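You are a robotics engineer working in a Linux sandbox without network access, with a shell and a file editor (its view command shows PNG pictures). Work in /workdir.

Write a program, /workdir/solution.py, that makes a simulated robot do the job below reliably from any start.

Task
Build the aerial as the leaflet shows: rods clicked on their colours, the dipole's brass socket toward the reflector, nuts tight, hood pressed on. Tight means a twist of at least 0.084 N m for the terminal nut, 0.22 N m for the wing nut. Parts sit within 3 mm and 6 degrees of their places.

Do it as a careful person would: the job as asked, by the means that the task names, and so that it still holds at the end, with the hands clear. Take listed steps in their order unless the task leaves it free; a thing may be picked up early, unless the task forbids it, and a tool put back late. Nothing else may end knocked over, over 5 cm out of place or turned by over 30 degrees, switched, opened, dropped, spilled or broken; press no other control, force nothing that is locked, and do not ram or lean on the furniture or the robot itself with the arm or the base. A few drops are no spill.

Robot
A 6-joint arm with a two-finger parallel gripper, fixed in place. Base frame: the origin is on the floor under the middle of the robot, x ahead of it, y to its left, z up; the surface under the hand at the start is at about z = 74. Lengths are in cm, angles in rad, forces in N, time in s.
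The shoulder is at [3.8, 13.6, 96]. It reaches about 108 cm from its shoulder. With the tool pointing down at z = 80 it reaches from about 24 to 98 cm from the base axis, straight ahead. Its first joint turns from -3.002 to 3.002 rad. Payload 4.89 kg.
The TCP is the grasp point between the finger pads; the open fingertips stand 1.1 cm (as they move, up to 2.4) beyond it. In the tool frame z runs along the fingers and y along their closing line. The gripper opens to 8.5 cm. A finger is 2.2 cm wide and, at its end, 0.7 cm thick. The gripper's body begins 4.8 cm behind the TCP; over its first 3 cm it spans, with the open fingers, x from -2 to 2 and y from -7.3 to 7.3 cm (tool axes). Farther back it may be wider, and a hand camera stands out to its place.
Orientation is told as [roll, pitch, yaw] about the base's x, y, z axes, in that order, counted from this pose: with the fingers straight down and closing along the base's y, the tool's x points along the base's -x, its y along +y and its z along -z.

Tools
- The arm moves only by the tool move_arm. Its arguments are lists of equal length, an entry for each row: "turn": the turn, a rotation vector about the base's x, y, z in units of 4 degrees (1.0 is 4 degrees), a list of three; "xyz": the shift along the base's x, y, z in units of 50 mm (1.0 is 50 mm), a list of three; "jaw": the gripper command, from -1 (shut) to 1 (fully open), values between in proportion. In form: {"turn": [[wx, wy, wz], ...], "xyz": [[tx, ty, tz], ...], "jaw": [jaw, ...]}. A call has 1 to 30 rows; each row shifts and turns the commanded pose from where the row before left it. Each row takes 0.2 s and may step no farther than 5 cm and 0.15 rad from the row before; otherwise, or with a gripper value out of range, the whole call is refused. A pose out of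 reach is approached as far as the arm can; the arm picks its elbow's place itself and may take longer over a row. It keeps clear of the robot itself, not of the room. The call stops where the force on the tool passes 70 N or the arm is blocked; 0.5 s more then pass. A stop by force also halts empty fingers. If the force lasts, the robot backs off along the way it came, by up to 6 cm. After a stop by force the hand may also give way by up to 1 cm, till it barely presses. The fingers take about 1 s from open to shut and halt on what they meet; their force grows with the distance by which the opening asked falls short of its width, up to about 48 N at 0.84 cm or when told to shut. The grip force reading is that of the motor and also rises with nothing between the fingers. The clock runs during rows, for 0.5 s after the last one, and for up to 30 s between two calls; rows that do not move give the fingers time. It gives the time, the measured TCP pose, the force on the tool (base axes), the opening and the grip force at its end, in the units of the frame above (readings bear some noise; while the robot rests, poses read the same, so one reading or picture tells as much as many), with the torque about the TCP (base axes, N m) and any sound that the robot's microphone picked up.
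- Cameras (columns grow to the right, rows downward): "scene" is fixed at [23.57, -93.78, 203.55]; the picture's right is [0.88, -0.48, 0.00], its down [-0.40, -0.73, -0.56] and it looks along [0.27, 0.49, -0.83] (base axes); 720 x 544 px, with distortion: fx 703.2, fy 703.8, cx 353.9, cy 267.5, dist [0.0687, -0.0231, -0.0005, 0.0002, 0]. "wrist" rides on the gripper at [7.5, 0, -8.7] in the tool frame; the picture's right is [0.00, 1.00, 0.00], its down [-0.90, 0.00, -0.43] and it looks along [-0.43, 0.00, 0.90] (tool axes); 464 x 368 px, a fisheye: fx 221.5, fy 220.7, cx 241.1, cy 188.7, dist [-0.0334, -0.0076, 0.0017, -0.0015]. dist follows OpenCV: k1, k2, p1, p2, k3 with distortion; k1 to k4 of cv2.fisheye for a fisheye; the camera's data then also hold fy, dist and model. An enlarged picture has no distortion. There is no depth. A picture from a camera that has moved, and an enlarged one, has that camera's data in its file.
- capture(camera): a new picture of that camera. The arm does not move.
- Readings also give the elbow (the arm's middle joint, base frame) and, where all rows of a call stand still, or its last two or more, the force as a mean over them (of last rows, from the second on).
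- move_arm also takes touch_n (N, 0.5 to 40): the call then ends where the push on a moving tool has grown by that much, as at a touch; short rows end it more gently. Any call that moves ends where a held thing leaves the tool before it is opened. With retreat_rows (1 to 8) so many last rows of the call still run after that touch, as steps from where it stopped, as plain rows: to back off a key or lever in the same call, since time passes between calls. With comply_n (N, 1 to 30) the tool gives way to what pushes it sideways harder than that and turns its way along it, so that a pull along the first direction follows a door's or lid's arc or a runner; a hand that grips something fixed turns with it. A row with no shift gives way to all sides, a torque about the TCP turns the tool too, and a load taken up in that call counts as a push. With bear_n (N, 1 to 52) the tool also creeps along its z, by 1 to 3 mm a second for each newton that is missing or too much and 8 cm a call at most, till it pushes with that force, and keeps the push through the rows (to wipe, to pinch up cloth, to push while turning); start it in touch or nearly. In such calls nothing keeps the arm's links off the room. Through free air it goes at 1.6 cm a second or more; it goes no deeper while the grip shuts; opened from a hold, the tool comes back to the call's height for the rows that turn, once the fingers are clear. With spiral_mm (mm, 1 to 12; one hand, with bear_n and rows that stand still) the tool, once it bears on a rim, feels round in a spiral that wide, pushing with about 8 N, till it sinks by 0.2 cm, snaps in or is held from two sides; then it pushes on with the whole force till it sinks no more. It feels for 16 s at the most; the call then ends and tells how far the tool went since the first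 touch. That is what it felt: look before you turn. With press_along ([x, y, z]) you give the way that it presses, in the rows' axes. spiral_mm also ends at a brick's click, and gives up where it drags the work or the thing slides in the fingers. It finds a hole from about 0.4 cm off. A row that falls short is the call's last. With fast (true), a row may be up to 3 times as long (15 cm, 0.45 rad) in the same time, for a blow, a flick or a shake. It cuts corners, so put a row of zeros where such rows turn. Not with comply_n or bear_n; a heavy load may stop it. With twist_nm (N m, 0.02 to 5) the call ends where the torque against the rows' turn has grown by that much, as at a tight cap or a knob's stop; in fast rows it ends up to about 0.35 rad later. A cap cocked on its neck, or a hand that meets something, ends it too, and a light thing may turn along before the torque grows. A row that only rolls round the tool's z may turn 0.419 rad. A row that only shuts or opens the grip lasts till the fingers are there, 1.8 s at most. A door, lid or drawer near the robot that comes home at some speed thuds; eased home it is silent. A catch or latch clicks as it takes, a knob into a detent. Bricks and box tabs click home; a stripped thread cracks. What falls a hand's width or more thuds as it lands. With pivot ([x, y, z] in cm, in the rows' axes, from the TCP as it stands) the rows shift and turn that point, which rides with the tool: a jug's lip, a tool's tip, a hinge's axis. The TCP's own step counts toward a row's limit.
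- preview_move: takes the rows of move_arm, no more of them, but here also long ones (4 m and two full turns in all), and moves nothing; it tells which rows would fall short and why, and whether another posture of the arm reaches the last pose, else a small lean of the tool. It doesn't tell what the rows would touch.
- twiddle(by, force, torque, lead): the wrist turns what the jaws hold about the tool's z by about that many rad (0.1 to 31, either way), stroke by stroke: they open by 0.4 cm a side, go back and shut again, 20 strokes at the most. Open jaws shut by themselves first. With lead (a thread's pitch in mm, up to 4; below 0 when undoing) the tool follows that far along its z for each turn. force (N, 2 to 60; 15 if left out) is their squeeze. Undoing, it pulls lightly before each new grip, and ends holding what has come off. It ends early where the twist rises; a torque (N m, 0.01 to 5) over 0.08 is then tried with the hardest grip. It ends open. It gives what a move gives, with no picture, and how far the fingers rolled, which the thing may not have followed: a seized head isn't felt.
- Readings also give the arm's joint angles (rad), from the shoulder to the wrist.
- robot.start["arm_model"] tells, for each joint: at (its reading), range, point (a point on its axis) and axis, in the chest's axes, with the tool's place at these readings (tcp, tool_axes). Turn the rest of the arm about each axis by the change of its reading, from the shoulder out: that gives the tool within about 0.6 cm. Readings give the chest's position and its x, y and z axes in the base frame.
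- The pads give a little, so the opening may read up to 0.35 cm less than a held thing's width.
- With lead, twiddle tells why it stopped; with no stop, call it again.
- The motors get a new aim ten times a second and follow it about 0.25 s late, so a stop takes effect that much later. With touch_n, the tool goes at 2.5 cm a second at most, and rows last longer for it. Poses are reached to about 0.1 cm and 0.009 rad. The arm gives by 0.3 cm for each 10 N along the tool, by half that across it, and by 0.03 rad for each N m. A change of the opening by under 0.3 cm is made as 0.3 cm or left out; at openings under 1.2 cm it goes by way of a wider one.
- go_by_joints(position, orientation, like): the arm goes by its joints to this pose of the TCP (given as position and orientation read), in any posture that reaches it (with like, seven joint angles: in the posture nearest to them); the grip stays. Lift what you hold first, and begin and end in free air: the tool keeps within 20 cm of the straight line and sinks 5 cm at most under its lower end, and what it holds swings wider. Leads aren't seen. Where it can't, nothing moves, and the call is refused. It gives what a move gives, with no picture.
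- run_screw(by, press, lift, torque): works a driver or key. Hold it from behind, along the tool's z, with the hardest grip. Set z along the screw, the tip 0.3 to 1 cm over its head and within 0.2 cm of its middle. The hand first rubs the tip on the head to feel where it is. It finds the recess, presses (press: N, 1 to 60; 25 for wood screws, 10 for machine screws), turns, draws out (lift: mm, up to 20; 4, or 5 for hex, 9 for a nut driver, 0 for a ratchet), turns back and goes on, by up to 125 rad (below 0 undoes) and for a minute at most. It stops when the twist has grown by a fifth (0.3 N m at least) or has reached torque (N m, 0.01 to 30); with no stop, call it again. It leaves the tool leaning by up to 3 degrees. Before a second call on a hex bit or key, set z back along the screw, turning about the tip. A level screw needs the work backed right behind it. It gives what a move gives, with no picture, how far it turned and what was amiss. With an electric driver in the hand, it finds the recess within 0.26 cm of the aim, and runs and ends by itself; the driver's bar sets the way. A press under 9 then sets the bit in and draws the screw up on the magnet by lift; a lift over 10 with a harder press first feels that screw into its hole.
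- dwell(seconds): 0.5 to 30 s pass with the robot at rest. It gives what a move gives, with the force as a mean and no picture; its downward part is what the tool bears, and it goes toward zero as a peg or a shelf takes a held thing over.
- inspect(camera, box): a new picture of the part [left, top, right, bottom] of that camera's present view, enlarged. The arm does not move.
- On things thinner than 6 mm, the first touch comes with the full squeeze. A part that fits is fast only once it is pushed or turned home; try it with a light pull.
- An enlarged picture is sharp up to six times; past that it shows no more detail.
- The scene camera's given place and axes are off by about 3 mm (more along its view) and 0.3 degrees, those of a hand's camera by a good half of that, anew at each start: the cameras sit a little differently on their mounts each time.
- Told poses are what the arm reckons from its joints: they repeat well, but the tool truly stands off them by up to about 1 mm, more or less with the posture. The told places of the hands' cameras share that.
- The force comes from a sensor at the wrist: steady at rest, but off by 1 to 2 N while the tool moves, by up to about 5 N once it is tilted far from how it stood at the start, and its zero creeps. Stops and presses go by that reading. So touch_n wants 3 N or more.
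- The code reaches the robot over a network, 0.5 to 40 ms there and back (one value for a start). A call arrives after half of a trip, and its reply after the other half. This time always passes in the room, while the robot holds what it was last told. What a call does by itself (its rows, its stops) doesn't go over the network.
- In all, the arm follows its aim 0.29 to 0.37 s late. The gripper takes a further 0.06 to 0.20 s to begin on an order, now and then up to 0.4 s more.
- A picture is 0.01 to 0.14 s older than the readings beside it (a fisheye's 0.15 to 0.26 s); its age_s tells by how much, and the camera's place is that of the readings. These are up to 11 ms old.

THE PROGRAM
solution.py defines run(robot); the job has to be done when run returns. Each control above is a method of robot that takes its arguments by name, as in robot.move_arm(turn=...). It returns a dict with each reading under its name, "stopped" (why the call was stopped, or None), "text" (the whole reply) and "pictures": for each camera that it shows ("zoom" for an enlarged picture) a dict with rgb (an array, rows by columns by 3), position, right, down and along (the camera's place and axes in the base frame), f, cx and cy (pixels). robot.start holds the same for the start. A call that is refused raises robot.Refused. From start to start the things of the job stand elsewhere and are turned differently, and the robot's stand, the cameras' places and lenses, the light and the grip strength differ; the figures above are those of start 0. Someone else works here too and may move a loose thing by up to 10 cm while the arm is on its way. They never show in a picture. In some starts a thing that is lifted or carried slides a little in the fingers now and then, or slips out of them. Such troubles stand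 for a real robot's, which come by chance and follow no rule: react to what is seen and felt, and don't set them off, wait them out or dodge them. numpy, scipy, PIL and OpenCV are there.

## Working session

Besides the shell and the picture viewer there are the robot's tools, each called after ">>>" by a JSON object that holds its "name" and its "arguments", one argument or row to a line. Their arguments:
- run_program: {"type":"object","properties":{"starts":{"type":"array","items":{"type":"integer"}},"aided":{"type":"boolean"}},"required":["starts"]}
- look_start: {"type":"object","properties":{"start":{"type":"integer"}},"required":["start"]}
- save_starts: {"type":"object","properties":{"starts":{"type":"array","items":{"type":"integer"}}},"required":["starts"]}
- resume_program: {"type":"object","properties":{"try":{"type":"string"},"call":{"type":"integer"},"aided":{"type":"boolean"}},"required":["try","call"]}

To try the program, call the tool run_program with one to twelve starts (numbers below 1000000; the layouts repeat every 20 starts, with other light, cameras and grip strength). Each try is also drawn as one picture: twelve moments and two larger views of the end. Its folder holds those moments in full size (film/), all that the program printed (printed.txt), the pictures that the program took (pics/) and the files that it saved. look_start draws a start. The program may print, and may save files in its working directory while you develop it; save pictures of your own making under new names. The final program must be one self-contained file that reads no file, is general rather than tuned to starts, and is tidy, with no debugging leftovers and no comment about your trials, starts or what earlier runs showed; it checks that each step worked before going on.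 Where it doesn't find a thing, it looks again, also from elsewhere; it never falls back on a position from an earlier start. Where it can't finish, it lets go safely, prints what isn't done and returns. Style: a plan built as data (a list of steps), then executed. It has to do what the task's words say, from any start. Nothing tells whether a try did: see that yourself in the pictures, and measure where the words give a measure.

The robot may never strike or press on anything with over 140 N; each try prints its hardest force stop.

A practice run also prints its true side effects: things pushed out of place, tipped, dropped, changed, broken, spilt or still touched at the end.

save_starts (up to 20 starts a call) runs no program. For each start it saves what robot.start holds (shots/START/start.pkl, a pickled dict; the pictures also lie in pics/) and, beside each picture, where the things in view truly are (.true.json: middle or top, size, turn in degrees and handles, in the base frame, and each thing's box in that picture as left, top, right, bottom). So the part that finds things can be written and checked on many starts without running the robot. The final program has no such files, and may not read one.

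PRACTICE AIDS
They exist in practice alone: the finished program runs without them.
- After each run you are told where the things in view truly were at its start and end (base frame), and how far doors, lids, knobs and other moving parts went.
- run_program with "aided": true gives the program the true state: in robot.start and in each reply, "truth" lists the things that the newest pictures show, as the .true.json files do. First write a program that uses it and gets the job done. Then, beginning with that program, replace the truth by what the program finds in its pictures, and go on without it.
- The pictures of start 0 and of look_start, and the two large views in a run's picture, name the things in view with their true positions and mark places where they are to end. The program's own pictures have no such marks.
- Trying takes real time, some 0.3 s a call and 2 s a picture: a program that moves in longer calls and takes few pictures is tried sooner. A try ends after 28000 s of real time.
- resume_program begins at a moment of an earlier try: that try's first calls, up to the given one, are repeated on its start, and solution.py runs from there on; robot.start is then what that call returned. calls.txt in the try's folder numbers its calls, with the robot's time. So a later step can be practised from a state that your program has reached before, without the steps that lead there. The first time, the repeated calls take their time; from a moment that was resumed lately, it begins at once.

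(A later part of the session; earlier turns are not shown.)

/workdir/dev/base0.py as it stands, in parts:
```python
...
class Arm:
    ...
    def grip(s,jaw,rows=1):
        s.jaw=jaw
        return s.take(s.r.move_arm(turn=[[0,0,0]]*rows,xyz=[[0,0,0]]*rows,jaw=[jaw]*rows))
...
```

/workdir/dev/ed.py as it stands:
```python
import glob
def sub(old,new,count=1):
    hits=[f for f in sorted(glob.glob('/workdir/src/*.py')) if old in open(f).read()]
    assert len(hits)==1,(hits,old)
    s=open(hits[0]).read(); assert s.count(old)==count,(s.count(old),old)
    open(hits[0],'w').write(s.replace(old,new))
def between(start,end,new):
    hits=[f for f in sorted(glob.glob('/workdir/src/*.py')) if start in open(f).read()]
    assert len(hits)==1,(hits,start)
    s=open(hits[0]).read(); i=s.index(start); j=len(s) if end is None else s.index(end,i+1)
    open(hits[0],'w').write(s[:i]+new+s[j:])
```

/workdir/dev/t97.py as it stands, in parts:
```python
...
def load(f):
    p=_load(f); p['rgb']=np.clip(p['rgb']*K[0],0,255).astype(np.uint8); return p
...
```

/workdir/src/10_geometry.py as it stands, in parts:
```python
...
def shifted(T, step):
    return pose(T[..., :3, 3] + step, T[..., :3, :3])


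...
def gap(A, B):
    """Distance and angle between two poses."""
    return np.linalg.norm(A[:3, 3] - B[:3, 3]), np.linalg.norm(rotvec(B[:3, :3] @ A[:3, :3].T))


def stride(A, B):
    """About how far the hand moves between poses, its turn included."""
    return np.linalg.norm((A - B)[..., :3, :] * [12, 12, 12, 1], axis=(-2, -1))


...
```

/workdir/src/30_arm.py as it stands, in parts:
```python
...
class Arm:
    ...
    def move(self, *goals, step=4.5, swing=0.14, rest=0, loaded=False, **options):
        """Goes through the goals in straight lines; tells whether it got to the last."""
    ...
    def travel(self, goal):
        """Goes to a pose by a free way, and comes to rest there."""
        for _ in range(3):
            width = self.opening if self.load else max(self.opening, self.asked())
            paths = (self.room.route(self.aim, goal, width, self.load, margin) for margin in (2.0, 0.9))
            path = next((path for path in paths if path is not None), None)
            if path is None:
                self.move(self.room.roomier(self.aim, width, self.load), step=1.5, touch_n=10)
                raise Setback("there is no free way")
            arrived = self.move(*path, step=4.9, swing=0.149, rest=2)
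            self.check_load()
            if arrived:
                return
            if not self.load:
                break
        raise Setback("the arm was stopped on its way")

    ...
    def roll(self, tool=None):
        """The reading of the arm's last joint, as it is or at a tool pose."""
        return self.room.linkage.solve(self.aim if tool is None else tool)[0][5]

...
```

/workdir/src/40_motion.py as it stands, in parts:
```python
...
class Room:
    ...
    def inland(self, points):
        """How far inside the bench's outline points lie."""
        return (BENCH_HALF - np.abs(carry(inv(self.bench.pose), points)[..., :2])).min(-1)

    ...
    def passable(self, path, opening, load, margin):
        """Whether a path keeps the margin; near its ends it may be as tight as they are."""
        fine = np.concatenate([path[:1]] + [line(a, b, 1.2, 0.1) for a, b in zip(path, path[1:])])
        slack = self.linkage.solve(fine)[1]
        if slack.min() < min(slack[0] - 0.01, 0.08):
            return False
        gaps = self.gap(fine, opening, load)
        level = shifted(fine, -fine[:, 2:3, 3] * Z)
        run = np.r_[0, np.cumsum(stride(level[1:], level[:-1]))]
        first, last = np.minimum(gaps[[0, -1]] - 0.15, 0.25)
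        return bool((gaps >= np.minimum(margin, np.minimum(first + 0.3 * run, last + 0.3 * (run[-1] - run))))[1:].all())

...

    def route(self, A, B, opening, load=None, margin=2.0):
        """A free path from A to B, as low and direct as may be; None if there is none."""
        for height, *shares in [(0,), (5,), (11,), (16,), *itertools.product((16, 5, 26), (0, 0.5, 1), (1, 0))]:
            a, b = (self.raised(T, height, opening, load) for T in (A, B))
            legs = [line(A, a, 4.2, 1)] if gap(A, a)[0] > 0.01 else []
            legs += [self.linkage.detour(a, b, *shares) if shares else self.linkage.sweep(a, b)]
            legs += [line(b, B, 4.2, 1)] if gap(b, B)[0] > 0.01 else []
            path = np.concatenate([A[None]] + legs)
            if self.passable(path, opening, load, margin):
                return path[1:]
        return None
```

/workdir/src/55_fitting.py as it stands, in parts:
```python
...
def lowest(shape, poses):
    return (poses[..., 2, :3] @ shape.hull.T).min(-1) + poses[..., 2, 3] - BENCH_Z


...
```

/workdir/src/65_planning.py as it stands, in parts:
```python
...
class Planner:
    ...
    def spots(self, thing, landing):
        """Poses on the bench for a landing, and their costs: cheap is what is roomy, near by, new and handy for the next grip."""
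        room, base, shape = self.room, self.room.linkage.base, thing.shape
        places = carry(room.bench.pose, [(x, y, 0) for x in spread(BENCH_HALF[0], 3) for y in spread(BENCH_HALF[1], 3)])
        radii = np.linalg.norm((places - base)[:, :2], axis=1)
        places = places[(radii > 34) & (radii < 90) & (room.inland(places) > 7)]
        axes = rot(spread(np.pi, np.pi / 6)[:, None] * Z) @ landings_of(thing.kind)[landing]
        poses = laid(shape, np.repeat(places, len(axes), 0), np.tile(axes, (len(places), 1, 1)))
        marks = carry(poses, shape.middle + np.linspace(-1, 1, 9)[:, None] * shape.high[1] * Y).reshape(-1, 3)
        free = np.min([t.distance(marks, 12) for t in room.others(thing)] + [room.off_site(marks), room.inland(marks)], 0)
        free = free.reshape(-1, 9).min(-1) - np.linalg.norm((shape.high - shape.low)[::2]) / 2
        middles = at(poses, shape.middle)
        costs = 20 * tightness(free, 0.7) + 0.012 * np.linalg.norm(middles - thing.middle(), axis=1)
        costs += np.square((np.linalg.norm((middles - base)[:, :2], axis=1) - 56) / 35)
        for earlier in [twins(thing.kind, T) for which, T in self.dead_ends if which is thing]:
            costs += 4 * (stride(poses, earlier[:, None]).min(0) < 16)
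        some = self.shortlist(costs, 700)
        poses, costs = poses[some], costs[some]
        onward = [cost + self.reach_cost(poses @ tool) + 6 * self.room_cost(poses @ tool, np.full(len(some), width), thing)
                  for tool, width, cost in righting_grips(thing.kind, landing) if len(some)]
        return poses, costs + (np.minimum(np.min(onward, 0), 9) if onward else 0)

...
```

```bash
cd /workdir; cat src/70_handling.py src/80_building.py src/90_plan.py
```

```text
# ---------------------------------------------------------------- picking up and putting down

SQUEEZE = {"hood": 0.4}
FAIR_COST = 2.5


class Hands:
    """Picks things up, carries them and puts them down."""

    def __init__(self, arm, eyes, planner):
        self.arm, self.eyes, self.planner = arm, eyes, planner
        self.resorts = deque([self.rake, self.snatch, self.drag])

    def pick(self, thing, move):
        """Grips a thing and gets it clear. Unless that works, the planner will prefer other grips from then on."""
        arm, (start, grip) = self.arm, move.way_in
        self.planner.misses.append(grip)
        arm.set_jaws(spare(move.width), 1)
        arm.travel(start)
        if not self.eyes.still_there(thing):
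            raise Setback("the %s has moved" % thing.name)
        arm.move(shifted(grip, unit((start - grip)[:3, 3])), grip, step=0.5, touch_n=5, rest=1)
        if gap(arm.tool, grip)[0] > 0.3:
            arm.move(start)
            raise Setback("the fingers met something on their way to the %s" % thing.name)
        squeeze = SQUEEZE.get(thing.kind, 0.9)
        arm.gripped = arm.set_jaws(0 if move.rough else move.width - squeeze, 3)
        if not (0.2 if move.rough else move.width - 0.42 * squeeze) < arm.gripped < move.width + 0.25:
            arm.set_jaws(spare(move.width))
            arm.move(start)
            raise Setback("the fingers did not close on the %s as they should" % thing.name)
        arm.load = Load(thing, shifted(move.hold, at(inv(arm.tool), grip[:3, 3]) * [1, 0, 1]))
        for T in move.way_out:
            if not arm.move(T, step=1.5):
                arm.move(T, step=0.5, touch_n=10)
        arm.check_load()
        self.planner.misses.pop()

    def tool_for(self, T, height=0.0):
        """The tool's pose that has the load this high above a pose."""
        return shifted(T @ inv(self.arm.load.hold), height * Z)

    def load_height(self):
        return lowest(self.arm.load.thing.shape, self.arm.aim @ self.arm.load.hold)

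    def hover(self, T, height):
        """Carries the load to this high above a pose, and makes up for how it has slid."""
        self.arm.travel(self.tool_for(T, height + 1.0))
        self.arm.load = self.arm.load._replace(hold=self.eyes.in_hand(*self.arm.load))
        self.arm.move(self.tool_for(T, height))
        self.arm.check_load()

    def let_go(self, T=None):
        """Opens the fingers, leaving the load where it is or where it will settle, and draws back."""
        arm = self.arm
        thing, hold = arm.load
        thing.pose, arm.load = arm.tool @ hold if T is None else T, None
        arm.set_jaws(spare(arm.gripped + 0.1), 3)
        way = self.planner.way_in(arm.aim, arm.gripped + 0.1)
        arm.move(shifted(arm.aim, -3.5 * arm.aim[:3, 2]) if way is None else way[0], step=1.2)

    def put_down(self, T):
        self.hover(T, 0.8)
        self.arm.move(self.tool_for(T, -0.12), step=0.12, touch_n=3)
        self.arm.check_load()
        self.let_go(T)

    def free(self):
        """Puts down whatever the hand still holds: on a bare spot, or for want of one on what is under it."""
        arm = self.arm
        if arm.load:
            arm.move(shifted(arm.aim, np.clip(13 - self.load_height(), 0, 3.5) * Z), step=1.0)
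            arm.check_load()
            spot = self.planner.spot_for(arm.load, arm.aim, arm.opening)
            if spot is not None:
                arm.travel(self.tool_for(spot, 2.0))
            arm.move(shifted(arm.aim, -(self.load_height() + 1.0) * Z), step=0.15, touch_n=3)
            self.let_go()

    def rake(self, thing):
        """Sweeps a small thing into the open with a loose rod; tells whether there was a way to."""
        arm, rods = self.arm, [t for t in self.arm.room.others(thing) if t.kind.endswith("rod") and not t.built]
        for rod in rods if thing.shape.radius < 5 else []:
            self.eyes.locate(rod)
            move = self.planner.by_the_end(rod) if thing.pose is not None else None
            stops = move and self.planner.sweep(thing, rod, move)
            if stops is not None:
                self.pick(rod, move)
                self.hover(stops[0], 0.0)
                outside, behind, beyond = self.tool_for(stops)
                if arm.move(behind, step=0.4, touch_n=4):
                    arm.move(beyond, step=0.3, touch_n=4)
                    thing.pose = shifted(thing.pose, (arm.aim - behind)[:3, 3])
                    arm.move(behind, step=1.2)
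                arm.move(outside, step=1.2)
                self.free()
                return True
        return False

    def snatch(self, thing):
        """Gets a nut out in a rough grip; tells whether there was a way to."""
        move = self.planner.anyhow(thing) if thing.kind.endswith("nut") else None
        if move is not None:
            self.pick(thing, move)
            self.free()
        return move is not None

    def drag(self, thing):
        """Draws a thing into the open under the shut fingers; tells whether there was a way to."""
        arm, way = self.arm, self.planner.to_open(thing)
        if way is not None:
            step = (way[1] - way[0])[:3, 3]
            arm.set_jaws(0)
            arm.travel(shifted(way[0], 1.5 * Z))
            arm.move(shifted(way[0], -0.4 * Z), step=0.15, touch_n=4, loaded=True)
            arm.move(arm.aim, rest=3, bear_n=7)
            arm.move(shifted(arm.aim, step), step=0.3, bear_n=7)
            arm.move(shifted(arm.aim, 3 * Z), step=1.2)
            thing.pose = shifted(thing.pose, step)
        return way is not None

    def dislodge(self, thing):
        """Gets a thing out of a spot where no proper grip reaches it. A resort that fails comes last from then on."""
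        for _ in range(len(self.resorts)):
            self.resorts.rotate(-1)
            if thing.pose is None or self.resorts[-1](thing):
                return self.resorts.rotate(1)
        raise Setback("there is no way to grip the %s" % thing.name)

    def put_aside(self, thing, limit=FAIR_COST, depth=0):
        """Moves a thing to a bare spot; if it is hemmed in, a loose part that is in its way instead, or else dislodges it."""
        move = self.planner.to_bench(thing, limit)
        if move is not None:
            self.pick(thing, move)
            return self.put_down(move.target)
        hindrance = self.planner.in_the_way(thing) if depth < 2 else None
        if hindrance is None:
            return self.dislodge(thing)
        self.eyes.locate(hindrance)
        return self.put_aside(hindrance, limit, depth + 1)

    def fetch(self, thing, seat):
        """Takes a thing in a grip that suits its seat, first standing it up if need be; returns the seat turned to suit.

        The reflector's legs are too short for a leaning hand to stand it up on the bench, so it goes to its seat from its side.
        """
        for attempt in range(6):
            self.eyes.locate(thing)
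            lenient = attempt > 1 or (thing.kind == "reflector" and thing.pose[2, 2] < 0.5)
            move = self.planner.to_seat(thing, seat, lenient)
            if move is not None:
                self.pick(thing, move)
                return move.target
            self.put_aside(thing, FAIR_COST + 0.5 * attempt)
        raise Setback("the %s won't stand up" % thing.name)
# ---------------------------------------------------------------- building

THINGS = [*FLAT, "dipole", *(colour + " rod" for colour in ROD_LENGTHS), "reflector", "hood", "balun",
          "first nut", "second nut", "wing nut"]

# How high above its seat each part first meets the aerial, below what height it is caught there, and below what height it has
# gone down beside it. A part that is farther aside than ASTRAY has missed its seat, too.
HEIGHTS = {"reflector": (1.8, 0.4, -0.5), "wing nut": (1.0, 0.85, 0.2), "dipole": (1.2, 0.6, -0.5), "balun": (1.05, 0.4, -0.5),
           "nut": (0.9, 0.82, 0.2), "hood": (2.3, 0.42, -0.5), **{colour + " rod": (1.2, 0.6, -0.5) for colour in ROD_LENGTHS}}
ASTRAY = 0.6

# The parts that nothing guides along the boom while they are let down.
STRADDLING = ["dipole", *(colour + " rod" for colour in ROD_LENGTHS)]

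# How the fingers drive a nut: the height of their tips above its seat at the first stroke and at the last, their opening while
# they drive and while they go back, the play before the nut follows, the fewest strokes and the twist to reach (N m).
# They work the wing nut as a fork round its hub.
Drive = namedtuple("Drive", "first_tips tips shut loose play strokes twist")
DRIVES = {"wing nut": Drive(0.5, 0.37, 1.7, 4.7, 0.49, 1, 0.33), "nut": Drive(1.7, 1.36, 0.4, 2.3, 1.2, 8, 0.11)}

# Readings of the last joint: the highest from which a nut's first turn fits in, where strokes end, and where a binding one may.
THREAD_START, STROKE_END, ROLL_END = -0.3, 1.9, 2.75

# Forces (N): the hardest press on a clip, and the sideways push from which a twist isn't the nut's but that of something beside it.
HARDEST_PRESS, RUBBING = 56, 10


class Builder:
    """The steps of the job. Each checks its result, and raises Setback if it has to be tried anew."""

    def __init__(self, robot):
        kinds = {"first nut": "nut", "second nut": "nut"}
        self.things = {name: Thing(name, kinds.get(name)) for name in THINGS}
        self.room = Room(Linkage(robot.start), self.things)
        self.arm = Arm(robot, self.room)
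        self.eyes, self.planner = Eyes(robot, self.arm, self.room), Planner(self.room)
        self.hands = Hands(self.arm, self.eyes, self.planner)

    def find(self, jig):
        """Surveys the bench and measures the jig."""
        views = self.eyes.begin()
        if jig.pose is None or self.things["leaflet"].pose is None:
            raise Setback("the jig or the leaflet is not to be seen")
        self.eyes.calibrate(views)
        jig.built = True
        for name in SEATS:
            if self.things[name].pose is None or self.things[name].shape.radius < 2.5:
                self.eyes.locate(self.things[name])

    def covered_by(self, element):
        """The loose parts on the aerial's site that an element would make hard to get at."""
        place = carry(self.room.seat_of(element), element.shape.outline)
        outlines = {t: carry(t.pose, t.shape.outline) for t in self.room.others(element) if t.name in SEATS and not t.built}
        return [t for t, outline in outlines.items()
                if self.room.off_site(outline).min() < 0.5 and cdist(outline[:, :2], place[:, :2]).min() < 8]

    def make_room(self, element):
        """Takes away the parts that an element would cover."""
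        for _ in SEATS:
            for part in self.covered_by(element)[:1]:
                self.eyes.locate(part)
                self.hands.put_aside(part)

    def offset(self, seat):
        """Where the load stands, seen from a seat."""
        return (inv(seat) @ self.arm.tool @ self.arm.load.hold)[:3, 3]

    def bring(self, part):
        """Fetches a part and lets it down on its seat till it is caught there; returns the seat turned to suit."""
        arm, (entry, caught, missed) = self.arm, HEIGHTS[part.kind]
        seat = self.hands.fetch(part, self.room.seat_of(part))
        if part.kind in DRIVES:
            seat = seat @ pose(axes=rot(max(arm.roll(self.hands.tool_for(seat)) - THREAD_START + 0.05, 0) * Z))
        self.hands.hover(seat, entry + 0.4)
        ways, aim = np.array([part.kind not in STRADDLING, 1, 0]), seat
        for _ in range(4):
            arm.move(self.hands.tool_for(aim, -0.05), step=0.2, touch_n=5, loaded=True)
            arm.check_load()
            *aside, height = self.offset(seat)
            if height < missed or np.hypot(*aside) > ASTRAY:
                break
            if height < caught:
                return seat
            arm.move(arm.aim, rest=9, bear_n=8, spiral_mm=4, press_along=[0, 0, -1])
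            arm.check_load()
            if self.offset(seat)[2] < missed:
                break
            aim = seat @ pose(self.offset(seat) * ways)
            arm.move(self.hands.tool_for(aim, self.offset(seat)[2] + 0.25), loaded=True)
        raise Setback("the %s does not go onto its seat" % part.name)

    def lay_on(self, part):
        """Leaves a part lying in its seat. A leaning hand sees that poorly, so the part is then measured from above."""
        self.hands.let_go(self.bring(part))
        check = self.eyes.still_there if self.arm.aim[2, 2] < -0.9 else self.eyes.measures_true
        if not check(part):
            raise Setback("the %s does not stay in its seat" % part.name)
        part.built = True

    def click_on(self, part):
        """Lays a part in its seat and presses on its middle with the shut fingers, harder and harder till it snaps."""
        arm = self.arm
        if not part.built:
            arm.heard = ""
            self.lay_on(part)
        upright = rot(swing_onto(arm.aim[:3, 2], -Z)) @ arm.aim[:3, :3]
        above = pose(part.pose[:3, 3] + (part.shape.high[2] + fingertip(0) + 1.0) * Z, upright)
        arm.set_jaws(0)
        arm.travel(above)
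        arm.move(shifted(above, -2.4 * Z), step=0.2, touch_n=3, loaded=True)
        for _ in range(14):
            if "snap" not in arm.heard and arm.force[2] < HARDEST_PRESS:
                arm.move(shifted(arm.aim, -0.2 * Z), rest=1, loaded=True)
        arm.move(shifted(above, 1.5 * Z), step=1.5)
        if arm.heard.rfind("snap") <= arm.heard.rfind("pop"):
            part.built = False
            raise Setback("the %s does not click" % part.name)

    def regain(self, nut):
        """Feels whether a nut sits on its stud already, as it may after a setback, and if so grips it there."""
        arm, drive, place = self.arm, DRIVES[nut.kind], self.room.seat_of(nut)[:3, 3]
        tools = twins("nut", pose(place + (drive.tips + fingertip(drive.shut)) * Z, TOOL_DOWN))
        tool = tools[self.planner.reach_cost(tools).argmin()]
        nut.pose, nut.built = None, False
        arm.spread()
        arm.set_jaws(drive.loose, 3)
        arm.travel(shifted(tool, 3.5 * Z))
        if arm.move(tool, step=0.5, touch_n=5) and arm.set_jaws(0.4, 5) > 0.9:
            axes = tool[:3, :3] @ TOOL_DOWN @ rot((arm.opening > 2.5) * np.pi / 2 * Z)
            arm.load, arm.gripped = Load(nut, inv(arm.tool) @ pose(place + HEIGHTS[nut.kind][1] * Z, axes)), arm.opening
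        else:
            arm.set_jaws(drive.loose)
            arm.move(shifted(tool, 3.5 * Z))

    def start_thread(self, nut):
        """Turns a nut on its stud under a light push till the thread holds it against a light pull."""
        arm = self.arm
        for _ in range(3):
            arm.roll_by(min(THREAD_START - arm.roll(), 0), 0.2, loaded=True)
            arm.check_load()
            arm.roll_by(STROKE_END - THREAD_START, 0.15, bear_n=4)
            arm.check_load()
            bearing = arm.tool
            arm.move(shifted(bearing, 0.5 * Z), step=0.17, rest=1, loaded=True)
            arm.check_load()
            held = arm.tool[2, 3] - bearing[2, 3] < 0.18
            arm.move(shifted(bearing, 0.1 * Z), step=0.2, loaded=True)
            if held:
                nut.pose, nut.built, arm.load = pose(self.room.seat_of(nut)[:3, 3], (bearing @ arm.load.hold)[:3, :3]), True, None
                return
        raise Setback("the thread does not take the %s" % nut.name)

    def stroke(self, nut, centre, binds):
        """Takes a nut afresh and turns it, in small steps once it binds; returns the twists of these steps, sorted."""
        arm, drive, twists = self.arm, DRIVES[nut.kind], [0.0] * 3
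        arm.move(pose(centre, arm.aim[:3, :3]))
        square = arm.roll() - np.arctan2(*(inv(nut.pose) @ arm.aim)[:2, 1])
        arm.roll_by((square + ROLL_END) % np.pi - ROLL_END - arm.roll(), rest=2)
        zero = arm.torque[2]
        arm.set_jaws(drive.shut)
        binds = (binds or not arm.roll_by(STROKE_END - arm.roll(), twist_nm=0.7 * drive.twist, loaded=True)
                 or arm.torque[2] - zero > 0.6 * drive.twist)
        while binds and arm.roll() < ROLL_END and twists[-3] < drive.twist and np.hypot(*arm.force[:2]) < RUBBING:
            arm.move(pose(centre, arm.aim[:3, :3] @ rot(0.1 * Z)), rest=1, loaded=True)
            bisect.insort(twists, arm.torque[2] - zero)
        nut.pose = pose(nut.pose[:3, 3], rot(drive.play * Z) @ arm.aim[:3, :3] @ TOOL_DOWN)
        arm.set_jaws(drive.loose)
        return twists

    def tighten(self, nut):
        """Drives a nut down its thread till three readings of one stroke show it tight."""
        arm, drive, twists = self.arm, DRIVES[nut.kind], [0.0]
        axis = np.r_[arm.tool[:2, 3], nut.pose[2, 3] + fingertip(drive.shut)]
        arm.set_jaws(drive.loose)
        arm.move(arm.aim, rest=1)
        for count in range(1, 21):
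            tips = np.interp(count, (1, 8), (drive.first_tips, drive.tips))
            twists = self.stroke(nut, axis + tips * Z, twists[-1] > 0.6 * drive.twist)
            if count >= drive.strokes and twists[-3] >= drive.twist:
                break
        arm.move(shifted(arm.aim, 3.5 * Z), step=1.2)
        if twists[-3] < drive.twist:
            raise Setback("the %s does not come tight" % nut.name)

    def screw_on(self, nut):
        if nut.built or nut.pose is None:
            self.regain(nut)
        if not self.arm.load:
            self.bring(nut)
        self.start_thread(nut)
        self.tighten(nut)

    def withdraw(self, jig):
        self.arm.spread()
        self.arm.travel(self.room.raised(self.arm.aim, 22, FULL_OPENING, None))
# ---------------------------------------------------------------- the plan

PLAN_OF_WORK = [
    (Builder.find, "jig"),
    (Builder.make_room, "reflector"),
    (Builder.lay_on, "reflector"),
    (Builder.screw_on, "wing nut"),
    (Builder.make_room, "dipole"),
    (Builder.click_on, "dipole"),
    (Builder.lay_on, "balun"),
    (Builder.screw_on, "first nut"),
    (Builder.screw_on, "second nut"),
    (Builder.click_on, "hood"),
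    *((action, colour + " rod") for colour in ROD_LENGTHS for action in (Builder.make_room, Builder.click_on)),
    (Builder.withdraw, "jig"),
]
ATTEMPTS = 16


def attempt(robot, builder, action, name):
    """Carries out a step, trying anew after a setback; tells whether it was done."""
    for _ in range(ATTEMPTS):
        try:
            builder.hands.free()
            action(builder, builder.things[name])
            return True
        except (Setback, robot.Refused) as trouble:
            print("%s, %s: %s" % (action.__name__, name, trouble))
    return False


def run(robot):
    builder = Builder(robot)
    for index, (action, name) in enumerate(PLAN_OF_WORK):
        if not attempt(robot, builder, action, name):
            print("Not done:", "; ".join("%s, %s" % (a.__name__, n) for a, n in PLAN_OF_WORK[index:-1]))
            attempt(robot, builder, *PLAN_OF_WORK[-1])
            return
    print("The aerial is built.")
```

```bash
cd /workdir; sed -n 1,99p src/40_motion.py; sed -n 72,96p src/10_geometry.py; sed -n 1,30p src/55_fitting.py; cat dev/full.py; cat dev/harness.py
```

```text
# ---------------------------------------------------------------- kinematics and free paths

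class Linkage:
    """The arm's links, measured from the arm model of the start."""

    def __init__(self, start):
        model = start["arm_model"]
        points, axes = np.array(model["point"]) + start["chest position"], np.array(model["axis"])
        side = axes[1]
        self.base = points[0]
        self.upper, self.fore = (np.linalg.norm(np.cross(points[i] - points[j], side)) for i, j in ((3, 1), (4, 3)))
        self.offsets = (points[[1, 3, 5]] - self.base) @ side
        self.wrist = abs((points[6] - points[4]) @ axes[5])
        self.hand = (np.array(model["tcp"]) - model["point"][5]) @ axes[6]
        self.limits = np.array(model["range"])[[0, 1, 3, 4, 5, 6]]

    def solve(self, T):
        """For tool poses: joint angles, how far they keep from their limits, and the places of shoulder, elbow and wrists."""
        z = T[..., :3, 2]
        centre = T[..., :3, 3] - self.hand * z
        d = centre - self.base
        q1 = np.arctan2(d[..., 1], d[..., 0]) - np.arcsin(np.clip(self.offsets[2] / np.hypot(d[..., 0], d[..., 1]), -1, 1))
        out = np.stack([np.cos(q1), np.sin(q1), 0 * q1], -1)
        side = np.cross(Z, out)
        link = unit(np.cross(z, side))
        inner = centre - self.wrist * link
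        r, h = np.sum((inner - self.base) * out, -1), inner[..., 2] - self.base[2]
        bend = np.arccos(np.clip((r * r + h * h - self.upper ** 2 - self.fore ** 2) / (2 * self.upper * self.fore), -1, 1))
        q2 = np.arctan2(r, h) - np.arctan2(self.fore * np.sin(bend), self.upper + self.fore * np.cos(bend))
        dip = np.arctan2(-link[..., 2], np.sum(link * out, -1))
        x = T[..., :3, 0]
        q = np.stack([q1, q2, bend, q2 + bend - dip, np.arccos(np.clip(np.sum(z * side, -1), -1, 1)),
                      np.arctan2(-np.sum(x * np.cross(z, link), -1), -np.sum(x * link, -1))], -1)
        slack = np.minimum(np.minimum(q - self.limits[:, 0], self.limits[:, 1] - q).min(-1), np.sin(q[..., 4]) - 0.18)
        elbow = self.base + self.upper * (np.sin(q2)[..., None] * out + np.cos(q2)[..., None] * Z)
        places = [self.base + self.offsets[0] * side, elbow + self.offsets[0] * side, elbow + self.offsets[1] * side,
                  inner + (self.offsets[1] - self.offsets[2]) * side, inner, centre]
        return q, np.minimum(slack, (r - 8) / 24), np.stack(places, -2)

    def sweep(self, A, B):
        """Poses from A to B that swing round the base, with the last joint going the way that its range allows."""
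        ends = np.array([A, B])
        q = self.solve(ends)[0]
        d = ends[:, :3, 3] - self.base
        keys = np.c_[np.arctan2(d[:, 1], d[:, 0]), np.hypot(d[:, 0], d[:, 1]), d[:, 2],
                     q[:, 0], q[:, 1] + q[:, 2] - q[:, 3], q[:, 4:]]
        change = np.abs(keys[1] - keys[0])
        n = int(np.ceil(max(np.linalg.norm(change[:3] * [keys[:, 1].max(), 1, 1]) / 4.2,
                            np.linalg.norm([keys[1, 3] - keys[0, 3] - keys[1, 6] + keys[0, 6], *change[4:6]]) / 0.125, 1)))
        azimuth, radius, height, q1, dip, q5, q6 = np.linspace(keys[0], keys[1], n + 1).T[..., None]
        axes = rot(q1 * Z) @ rot(dip * Y) @ rot((np.pi / 2 - q5) * X) @ TOOL_DOWN @ rot(q6 * Z)
        path = pose(self.base + np.c_[radius * np.cos(azimuth), radius * np.sin(azimuth), height], axes)
        path[-1] = B
        return path[1:]

    def posed(self, q):
        """The tool poses at these rows of joint angles."""
        q1, q2, bend, q4, q5, q6 = q.T[..., None]
        link = rot(q1 * Z) @ rot((q2 + bend - q4) * Y)
        limbs = (self.upper * rot(q2 * Y) + self.fore * rot((q2 + bend) * Y)) @ Z + self.offsets[2] * Y
        centres = self.base + (rot(q1 * Z) @ limbs[..., None])[..., 0] + self.wrist * link[..., 0]
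        return pose(centres, link @ rot((np.pi / 2 - q5) * X) @ TOOL_DOWN @ rot(q6 * Z)) @ pose(self.hand * Z)

    def detour(self, A, B, arm_share, hand_share):
        """Poses from A to B by the joints, with the arm drawn in and the hand let down on the way by these shares."""
        ends = self.solve(np.array([A, B]))[0]
        q1, q2, bend, q4, q5, q6 = ends.T
        dip = (1 - hand_share) * (q2 + bend - q4)
        q2, bend, q5 = q2 + arm_share * (0.1 - q2), bend + arm_share * (1.4 - bend), q5 + hand_share * (np.pi / 2 - q5)
        stops = [ends[0], *np.c_[q1, q2, bend, q2 + bend - dip, q5, q6], ends[1]]
        counts = np.linalg.norm(np.diff(stops, axis=0) * [25, 25, 18, 9, 9, 9], axis=1).astype(int) + 2
        return self.posed(np.concatenate([np.linspace(a, b, n)[1:] for a, b, n in zip(stops, stops[1:], counts)]))

    def balls(self, places):
        """Centres of balls of radius ARM_RADIUS that cover the links."""
        link = unit(places[..., 5, :] - places[..., 4, :])
        joins = [(1, 2, 0.0), (1, 2, 1.0), (0, 1, 0.6), (4, 5, 0.0), (4, 5, 0.5), (4, 5, 1.0), (3, 4, -0.15), (3, 4, 0.5)]
        joins += [(2, 3, share) for share in np.linspace(0.15, 1, 8)]
        centres = [places[..., a, :] * (1 - share) + places[..., b, :] * share for a, b, share in joins]
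        return np.stack(centres + [places[..., 4, :] - 2 * link], -2)

    def own_gap(self, tools, balls):
        """The least gap of the hand to the links, and of both to the plate that the arm stands on and the mast beside it."""
        hand = carry(tools, [CAMERA, (0, 0, 0), (0, 5, -6), (0, -5, -6), (0, 0, -13)])
        apart = np.linalg.norm(balls[..., None, :, :] - hand[..., None, :], axis=-1) - ARM_RADIUS
        apart[..., 1:, 3:8] = apart[..., 1:, -1] = np.inf
        beyond = np.abs(np.concatenate([balls[..., 3:, :], hand], -2)) - [18, 18, self.base[2] - 16]
        plate = np.linalg.norm(np.maximum(beyond, 0), axis=-1).min(-1) - ARM_RADIUS - 1.5
        column = np.linalg.norm((hand - self.base)[..., :2], axis=-1).min(-1) - 20
        mast = (np.linalg.norm(balls[..., :2] - MAST, axis=-1) - np.interp(balls[..., 2], (133, 137), (8.3, 11))).min(-1)
        links = np.minimum(apart[..., 0, :].min(-1) - 2.9, apart[..., 1:, :].min((-1, -2)) - 4.7)
        return np.minimum.reduce([2.5 * links, 2.5 * mast, plate, column])


ARM_RADIUS = 5.6
CAMERA = (8.2, 0, -10.15)
MAST = (-8.0, -19.0)


    return unit(normal) * np.arctan2(np.linalg.norm(normal, axis=-1), np.sum(a * b, -1))[..., None]


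def gap(A, B):
    """Distance and angle between two poses."""
    return np.linalg.norm(A[:3, 3] - B[:3, 3]), np.linalg.norm(rotvec(B[:3, :3] @ A[:3, :3].T))


def stride(A, B):
    """About how far the hand moves between poses, its turn included."""
    return np.linalg.norm((A - B)[..., :3, :] * [12, 12, 12, 1], axis=(-2, -1))


def line(A, B, step, swing):
    """Evenly spaced poses after A, up to B."""
    distance, angle = gap(A, B)
    n = int(max(1, np.ceil(distance / step - 1e-6), np.ceil(angle / swing - 1e-6)))
    share = np.arange(1, n + 1)[:, None] / n
    return pose(A[:3, 3] + share * (B[:3, 3] - A[:3, 3]), rot(share * rotvec(B[:3, :3] @ A[:3, :3].T)) @ A[:3, :3])


def wrap(angle):
    return (angle + np.pi) % (2 * np.pi) - np.pi


# ---------------------------------------------------------------- finding a thing's pose

WOODEN = ("board", "long batten", "short batten")
FLAT = ("jig", "leaflet", *WOODEN)
STEADY = ("dipole", "hood", "balun", "reflector")

# A wing nut on its side may roll on its hub by this much, till a wing meets the bench.
WING_ROLL = 0.29


def rests_of(kind):
    """The axes with which a kind of thing can lie on the bench; upright comes first."""
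    rolled = rot(np.array(both(WING_ROLL))[:, None] * Z) @ X
    ways = {"hood": [X / 2, Y / 2], "dipole": [Y / 2, Y / 1.2], "wing nut": [X / 2, X / 1.5, *rolled / 2]}
    sides = np.pi * np.array(ways.get(kind, [Y / 2]))
    return rot([0 * X] if kind in FLAT else [0 * X, *sides, *-sides, np.pi * Y])


def laid(shape, middles, axes, lifts=0.0):
    """Poses with these axes whose middles lie over these places, and whose lowest points are at the lifts."""
    places = middles - axes @ shape.middle
    places[..., 2] = BENCH_Z + np.asarray(lifts) - (axes[..., 2, :] @ shape.hull.T).min(-1)
    return pose(places, axes)


def lowest(shape, poses):
    return (poses[..., 2, :3] @ shape.hull.T).min(-1) + poses[..., 2, 3] - BENCH_Z


class Search:
def script(B):
    t0=time.process_time()
    for i,(action,name) in enumerate(PLAN_OF_WORK):
        if i<getattr(B,'step',0): continue
        ok=attempt(ROBOT,B,action,name); B.step=i+1; save(B,'%02d'%i); log('=== done',ok,action.__name__,name,'t',B.arm.reply.get('t'),'cpu %d'%(time.process_time()-t0))
        if not ok: say('FAILED',action.__name__,name); return
    say('BUILT')


# ======================= development harness (not part of the solution)
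import pickle,base64,zlib,time,traceback
def f2(x,n=2): return '['+' '.join('%.*f'%(n,v) for v in np.ravel(x))+']'
def lean(T): return np.degrees(np.arccos(np.clip(-T[2,2],-1,1)))
def tilt_of(T): return np.degrees(np.arccos(np.clip(T[2,2],-1,1)))
LOG=open('log.txt','w')
def log(*a): print('%4d'%ROBOT.n,*a,file=LOG,flush=True)
def say(*a): log(*a); print('%4d'%ROBOT.n,*a)
class Spy:
    def __init__(s,robot,n=0): s.r=robot; s.n=n; s.start=robot.start; s.Refused=robot.Refused; s.truth=[]; s.ops=s.op=[]
    def __getattr__(s,name):
        f=getattr(s.r,name)
        def call(**k):
            r=f(**k); s.n+=1; s.ops=(s.ops+[r.get('opening')])[-4:]; s.op=s.ops; s.truth=r.get('truth') or s.truth
            o={a:b for a,b in k.items() if a not in('turn','xyz','jaw','camera','box')}
            t=r.get('text',''); extra=[l for l in t.split('\n') if any(w in l.lower() for w in('heard','sound','click','thud','crack','stopp','rolled','sank','sink','spiral','first touch','reach'))]
            if name!='inspect' and (o and o!={'touch_n':5} and 'twist_nm' not in o and name!='dwell' or r.get('stopped') or extra) and 'position' in r:
                log('   ',name,o,len(k.get('jaw',[])),'p',f2(r['position']),'F',f2(r['wrist_force'],1),'M',f2(r['moment']),'op',r['opening'],(r.get('stopped') or '').split(';')[0].replace('the force on the tool changed by as much as was asked','touch'),' | '.join(e for e in extra if not e.startswith('stopped'))[:400])
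            return r
        return call
def trace(cls,name,show):
    f=getattr(cls,name)
    def g(s,*a,**k):
        pre=show(s,*a) if show else None
        r=f(s,*a,**k)
        if pre: pre(r)
        return r
    setattr(cls,name,g)
def rel(A,B,axes=np.eye(3),c=(0,0,0)): return f2((at(A,c)-at(B,c))@axes)+f2(np.degrees(rotvec(A[:3,:3]@B[:3,:3].T))@axes,1)
NAMES={'reflector bar':'reflector','balun board':'balun','wing nut':'wing nut','folded dipole':'dipole','terminal nut':'nut','weather hood':'hood'}
def vs(t,T):
    c=[x for x in ROBOT.truth if 'size' in x and (NAMES.get(x['name'])==t.kind or x['name']=='director rod' and t.kind.endswith('rod') and abs(x['size'][1]-ROD_LENGTHS[t.kind[:-4]])<.1)]
    if not c or T is None: return ''
    m=at(T,t.shape.middle); x=min(c,key=lambda x:np.linalg.norm(m-x['centre'])); return 'ERR %s tilt %d/%d'%(f2(m-x['centre']),round(tilt_of(T)),x['tilt'])
trace(Eyes,'study',lambda s,t,*a:lambda r:log('study',t.name,r,*(() if t.pose is None else (f2(t.middle(),1),'tilt %d lift %.2f'%(tilt_of(t.pose),lowest(t.shape,t.pose)),vs(t,t.pose)))))
trace(Eyes,'identify',lambda s,*a:lambda r:log('identify missing',[n for n,t in s.room.things.items() if t.pose is None]))
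FITS=[]
_fit=fit_edges
def fit_edges(*a):
    r=_fit(*a); FITS[:]=FITS[-2:]+[r]; Eyes.last=(*FITS[0],*max(FITS[-2:],key=lambda f:f[1])); return r
trace(Eyes,'in_hand',lambda s,t,H:lambda r:log('  in_hand',t.name,'near',rel(s.last[0],s.arm.tool@H,s.arm.tool[:3,:3],t.shape.middle),'%.2f'%s.last[1],'far',rel(s.last[2],s.arm.tool@H,s.arm.tool[:3,:3],t.shape.middle),'%.2f'%s.last[3],vs(t,s.arm.tool@r)))
trace(Hands,'pick',lambda s,t,m:(log('pick',t.name,'w%.2f lean %d/%d'%(m.width,lean(m.way_in[1]),lean(m.target@inv(m.hold))),'hold',f2(at(m.hold,t.shape.middle)),'out',f2((m.way_out[-1]-m.way_in[1])[:3,3],1),'to',f2(m.target[:3,3],1),'tilt %d'%tilt_of(m.target)),lambda r:log('  gripped',s.arm.gripped))[1])
SIDE=[]
trace(Arm,'note',lambda s,r:lambda _:SIDE.append(np.hypot(*s.force[:2])))
trace(Builder,'stroke',lambda s,n,c,b:(SIDE.clear(),lambda r:log('  stroke',n.name,f2(s.arm.tool[:3,3]-c),f2(s.arm.force,1),len(r)-3,f2(r[-6:]),'side',f2(SIDE[-9:],0)))[1])
trace(Builder,'bring',lambda s,p:lambda r:log('  brought',p.name,f2(s.offset(r))))
trace(Eyes,'still_there',lambda s,p:lambda r:r or log('  still_there',p.name,r))
EVENTS,SHOTS=[],[]
trace(Eyes,'view',lambda s,*a:lambda r:SHOTS.append((ROBOT.n,r.tool,r.opening)))
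def record(name):
    def show(s,*a):
        e=dict(what=name,name=a[0].name if a and isinstance(a[0],Thing) else None,arg=a[1:],poses={n:t.pose for n,t in s.room.things.items()},built=[n for n,t in s.room.things.items() if t.built]); k=len(SHOTS)
        def post(r):
            e.update(shots=SHOTS[k:],result=r,after={n:t.pose for n,t in s.room.things.items()},truth=ROBOT.truth,C=s.correction,gains=s.gains,bench=s.room.bench.pose,tool=s.arm.tool); EVENTS.append(e)
            with open('events.pkl','ab') as f: pickle.dump(e,f)
        return post
    trace(Eyes,name,show)
for _n in ('study','in_hand','still_there','survey'): record(_n)
_init=Setback.__init__
Setback.__init__=lambda s,*a:(say('SETBACK',*a,'op',ROBOT.op),_init(s,*a))[1]
def save(B,name):
    keep=B.arm.robot; B.arm.robot=B.eyes.robot=None
    th={n:dict(t.__dict__,shape=None) for n,t in B.things.items()}; a=dict(B.arm.__dict__,room=None,load=B.arm.load and (B.arm.load.thing.name,B.arm.load.hold),reply={k:v for k,v in B.arm.reply.items() if k!='pictures'})
    e=dict(B.eyes.__dict__,arm=None,room=None); e['lens']=dict(e['lens'],rgb=np.zeros(e['lens']['rgb'].shape,np.uint8))
    open('state_%s.txt'%name.replace(' ','_'),'wb').write(base64.b64encode(zlib.compress(pickle.dumps(dict(th=th,a=a,e=e,link=B.room.linkage.__dict__,bench=B.room.bench.pose,n=ROBOT.n,own={k:v for k,v in B.__dict__.items() if k not in('things','room','arm','eyes','planner','hands')})))))
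    B.arm.robot=B.eyes.robot=keep
def restore(robot,blob):
    d=pickle.loads(zlib.decompress(base64.b64decode(blob))); B=Builder.__new__(Builder); robot.n=d['n']; B.__dict__.update(d['own'])
    B.things={n:Thing(n,t['kind']) for n,t in d['th'].items()}
    for n,t in d['th'].items(): B.things[n].__dict__.update({k:v for k,v in t.items() if k!='shape'})
    L=Linkage.__new__(Linkage); L.__dict__.update(d['link']); B.room=Room(L,B.things); B.room.bench.pose=d['bench']
    B.arm=Arm.__new__(Arm); B.arm.heard=''; B.arm.__dict__.update(d['a'],robot=robot,room=B.room); l=B.arm.load; B.arm.load=l and Load(B.things[l[0]],l[1])
    B.eyes=Eyes.__new__(Eyes); B.eyes.__dict__.update(d['e'],robot=robot,arm=B.arm,room=B.room)
    B.planner=Planner(B.room); B.hands=Hands(B.arm,B.eyes,B.planner); return B
def run(robot):
    global ROBOT
    ROBOT=Spy(robot); B=restore(ROBOT,STATE) if STATE else Builder(ROBOT)
    script(B)
def retry(B,f,*a):
    for k in range(4):
        try: B.hands.free(); return f(*a)
        except Setback: pass
    raise RuntimeError('gave up')
def height(B,seat): return (B.arm.tool@B.arm.load.hold-seat)[:3,3]
def snap(B,p,r=3): B.eyes.view(p,r)
```

```bash
cd /workdir; cat > tmp/e1.py <<'E'
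exec(open('/workdir/dev/ed.py').read())
sub('''        level = shifted(fine, -fine[:, 2:3, 3] * Z)
        run = np.r_[0, np.cumsum(stride(level[1:], level[:-1]))]
        first, last = np.minimum(gaps[[0, -1]] - 0.15, 0.25)
''','''        run, (first, last) = level_run(fine), np.minimum(gaps[[0, -1]] - 0.15, 0.25)
''')
sub('''def line(A, B, step, swing):''','''def level_run(path):
    """How far the hand has moved at each pose of a path, its rising and sinking left out."""
    level = shifted(path, -path[:, 2:3, 3] * Z)
    return np.r_[0, np.cumsum(stride(level[1:], level[:-1]))]


def line(A, B, step, swing):''')
sub('''    def route(self, A, B, opening, load=None, margin=2.0):''','''    def lowered(self, path, opening, load):
        """A path let down between its ends wherever there is room, so that a load that slips has not far to fall."""
        tries = shifted(path, -np.arange(2, 24, 2)[:, None, None] * Z)
        roomy = (self.gap(tries, opening, load) > 2.4) & (lowest(load.thing.shape, tries @ load.hold) > 3.5)
        roomy[:, [0, -1]] = False
        heights, run = path[:, 2, 3], level_run(path)
        floors = (heights - 2 * np.cumprod(roomy, 0).sum(0) - 0.5 * np.abs(run - run[:, None])).max(1)
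        low = shifted(path, np.minimum(floors - heights, 0)[:, None] * Z)
        low = low[np.r_[True, stride(low[1:], low[:-1]) > 0]]
        return low if len(low) > 1 and self.passable(low, opening, load, 2.0) else path

    def route(self, A, B, opening, load=None, margin=2.0):''')
sub('''            if self.passable(path, opening, load, margin):
                return path[1:]
''','''            if self.passable(path, opening, load, margin):
                return path
''')
sub('''            arrived = self.move(*path, step=4.9, swing=0.149, rest=2)
''','''            if self.load:
                path = self.room.lowered(path, width, self.load)
            rolls = self.load and self.load.thing.kind == "nut"
            arrived = self.move(*path[1:], step=2.5 if rolls else 4.9, swing=0.149, rest=2)
''')
sub('''        """Goes to a pose by a free way, and comes to rest there."""''','''        """Goes to a pose by a free way, and comes to rest there. A load is carried low, and slowly if it would roll."""''')
sub('''        costs += np.square((np.linalg.norm((middles - base)[:, :2], axis=1) - 56) / 35)
''','''        costs += np.square((np.linalg.norm((middles - base)[:, :2], axis=1) - 56) / 35)
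        costs += 0.08 * np.maximum(20 - room.inland(middles), 0)
''')
sub('''cheap is what is roomy, near by, new and handy for the next grip."""''','''cheap is what is roomy, inland, near by, new and handy."""''')
E
python3 tmp/e1.py; grep -n "\.route(" src/*.py; grep -n "BENCH_HALF =" src/*.py; cat dev/t101.py | head -40; ls runs | tail -5; ls runs/$(ls runs | tail -1)
```

```text
src/30_arm.py:63:            paths = (self.room.route(self.aim, goal, width, self.load, margin) for margin in (2.0, 0.9))
src/65_planning.py:289:            return T if self.room.route(start, shifted(T @ grips.tool[i], 3 * Z), width, load) is not None else None
src/65_planning.py:350:            if self.room.route(start, shifted(tools[i], 2 * Z), width, load) is not None:
src/65_planning.py:401:                    and room.route(move.way_out[-1], shifted(stops[-1], Z), width, load) is not None):
src/20_shapes.py:200:BENCH_HALF = np.array([67.5, 35.5])
# scatter of parts that slipped
exec(open('/workdir/dev/lib.py').read())
import re
np.set_printoptions(precision=0,suppress=True,linewidth=200)
rows=[]
for f in sorted(glob.glob('runs/*/log.txt')):
    run=os.path.dirname(f)
    if int(run[5:8])<56 or not os.path.exists(run+'/state_00.txt'): continue
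    L=open(f).read().split('\n'); B=state_of(run+'/state_00.txt')['bench']
    inl=lambda p:(BENCH_HALF-np.abs(at(inv(B),p)[:2])).min()
    for i,l in enumerate(L):
        m=re.search(r'SETBACK the (.*) slipped out',l)
        if not m: continue
        prev=[x for x in L[max(i-3,0):i] if 'left the tool' in x]
        if not prev: continue
        p=np.array(re.search(r' p \[(.*?)\]',prev[-1]).group(1).split(),float); forced=any('DROPPING' in x for x in L[max(i-3,0):i])
        nxt=[x for x in L[i:] if 'study %s '%m.group(1) in x and '[' in x]
        q=np.array(re.search(r'\[(.*?)\]',nxt[0]).group(1).split(),float) if nxt else None
        rows.append((m.group(1).split()[-1] if m.group(1)!='wing nut' else 'wing',p[2]-74,inl(p),np.nan if q is None else np.linalg.norm((q-p)[:2]),forced,run[5:]))
print(len(rows),'natural',sum(not r[4] for r in rows))
for kind in sorted({r[0] for r in rows}):
    for lo,hi in((0,11),(11,17),(17,40)):
        d=sorted(r[3] for r in rows if r[0]==kind and lo<=r[1]<hi and r[3]==r[3]); lost=[(r[5],round(r[2])) for r in rows if r[0]==kind and lo<=r[1]<hi and r[3]!=r[3]]
        if d or lost: print(kind,(lo,hi),len(d),np.array(d),'lost',lost)
print('inland at natural slips',np.sort([r[2] for r in rows if not r[4]]))
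print('heights',np.sort([r[1] for r in rows if not r[4]]))
104_start176
104_start206
104_start314
104_start315
104_start382
calls.txt
events.pkl
film
film.png
log.txt
pics
printed.txt
solution.py
state_00.txt
state_01.txt
state_02.txt
state_03.txt
state_04.txt
state_05.txt
state_06.txt
state_07.txt
state_08.txt
state_09.txt
state_10.txt
state_11.txt
state_12.txt
state_13.txt
state_14.txt
state_15.txt
state_16.txt
state_17.txt
state_18.txt
state_19.txt
state_20.txt
```

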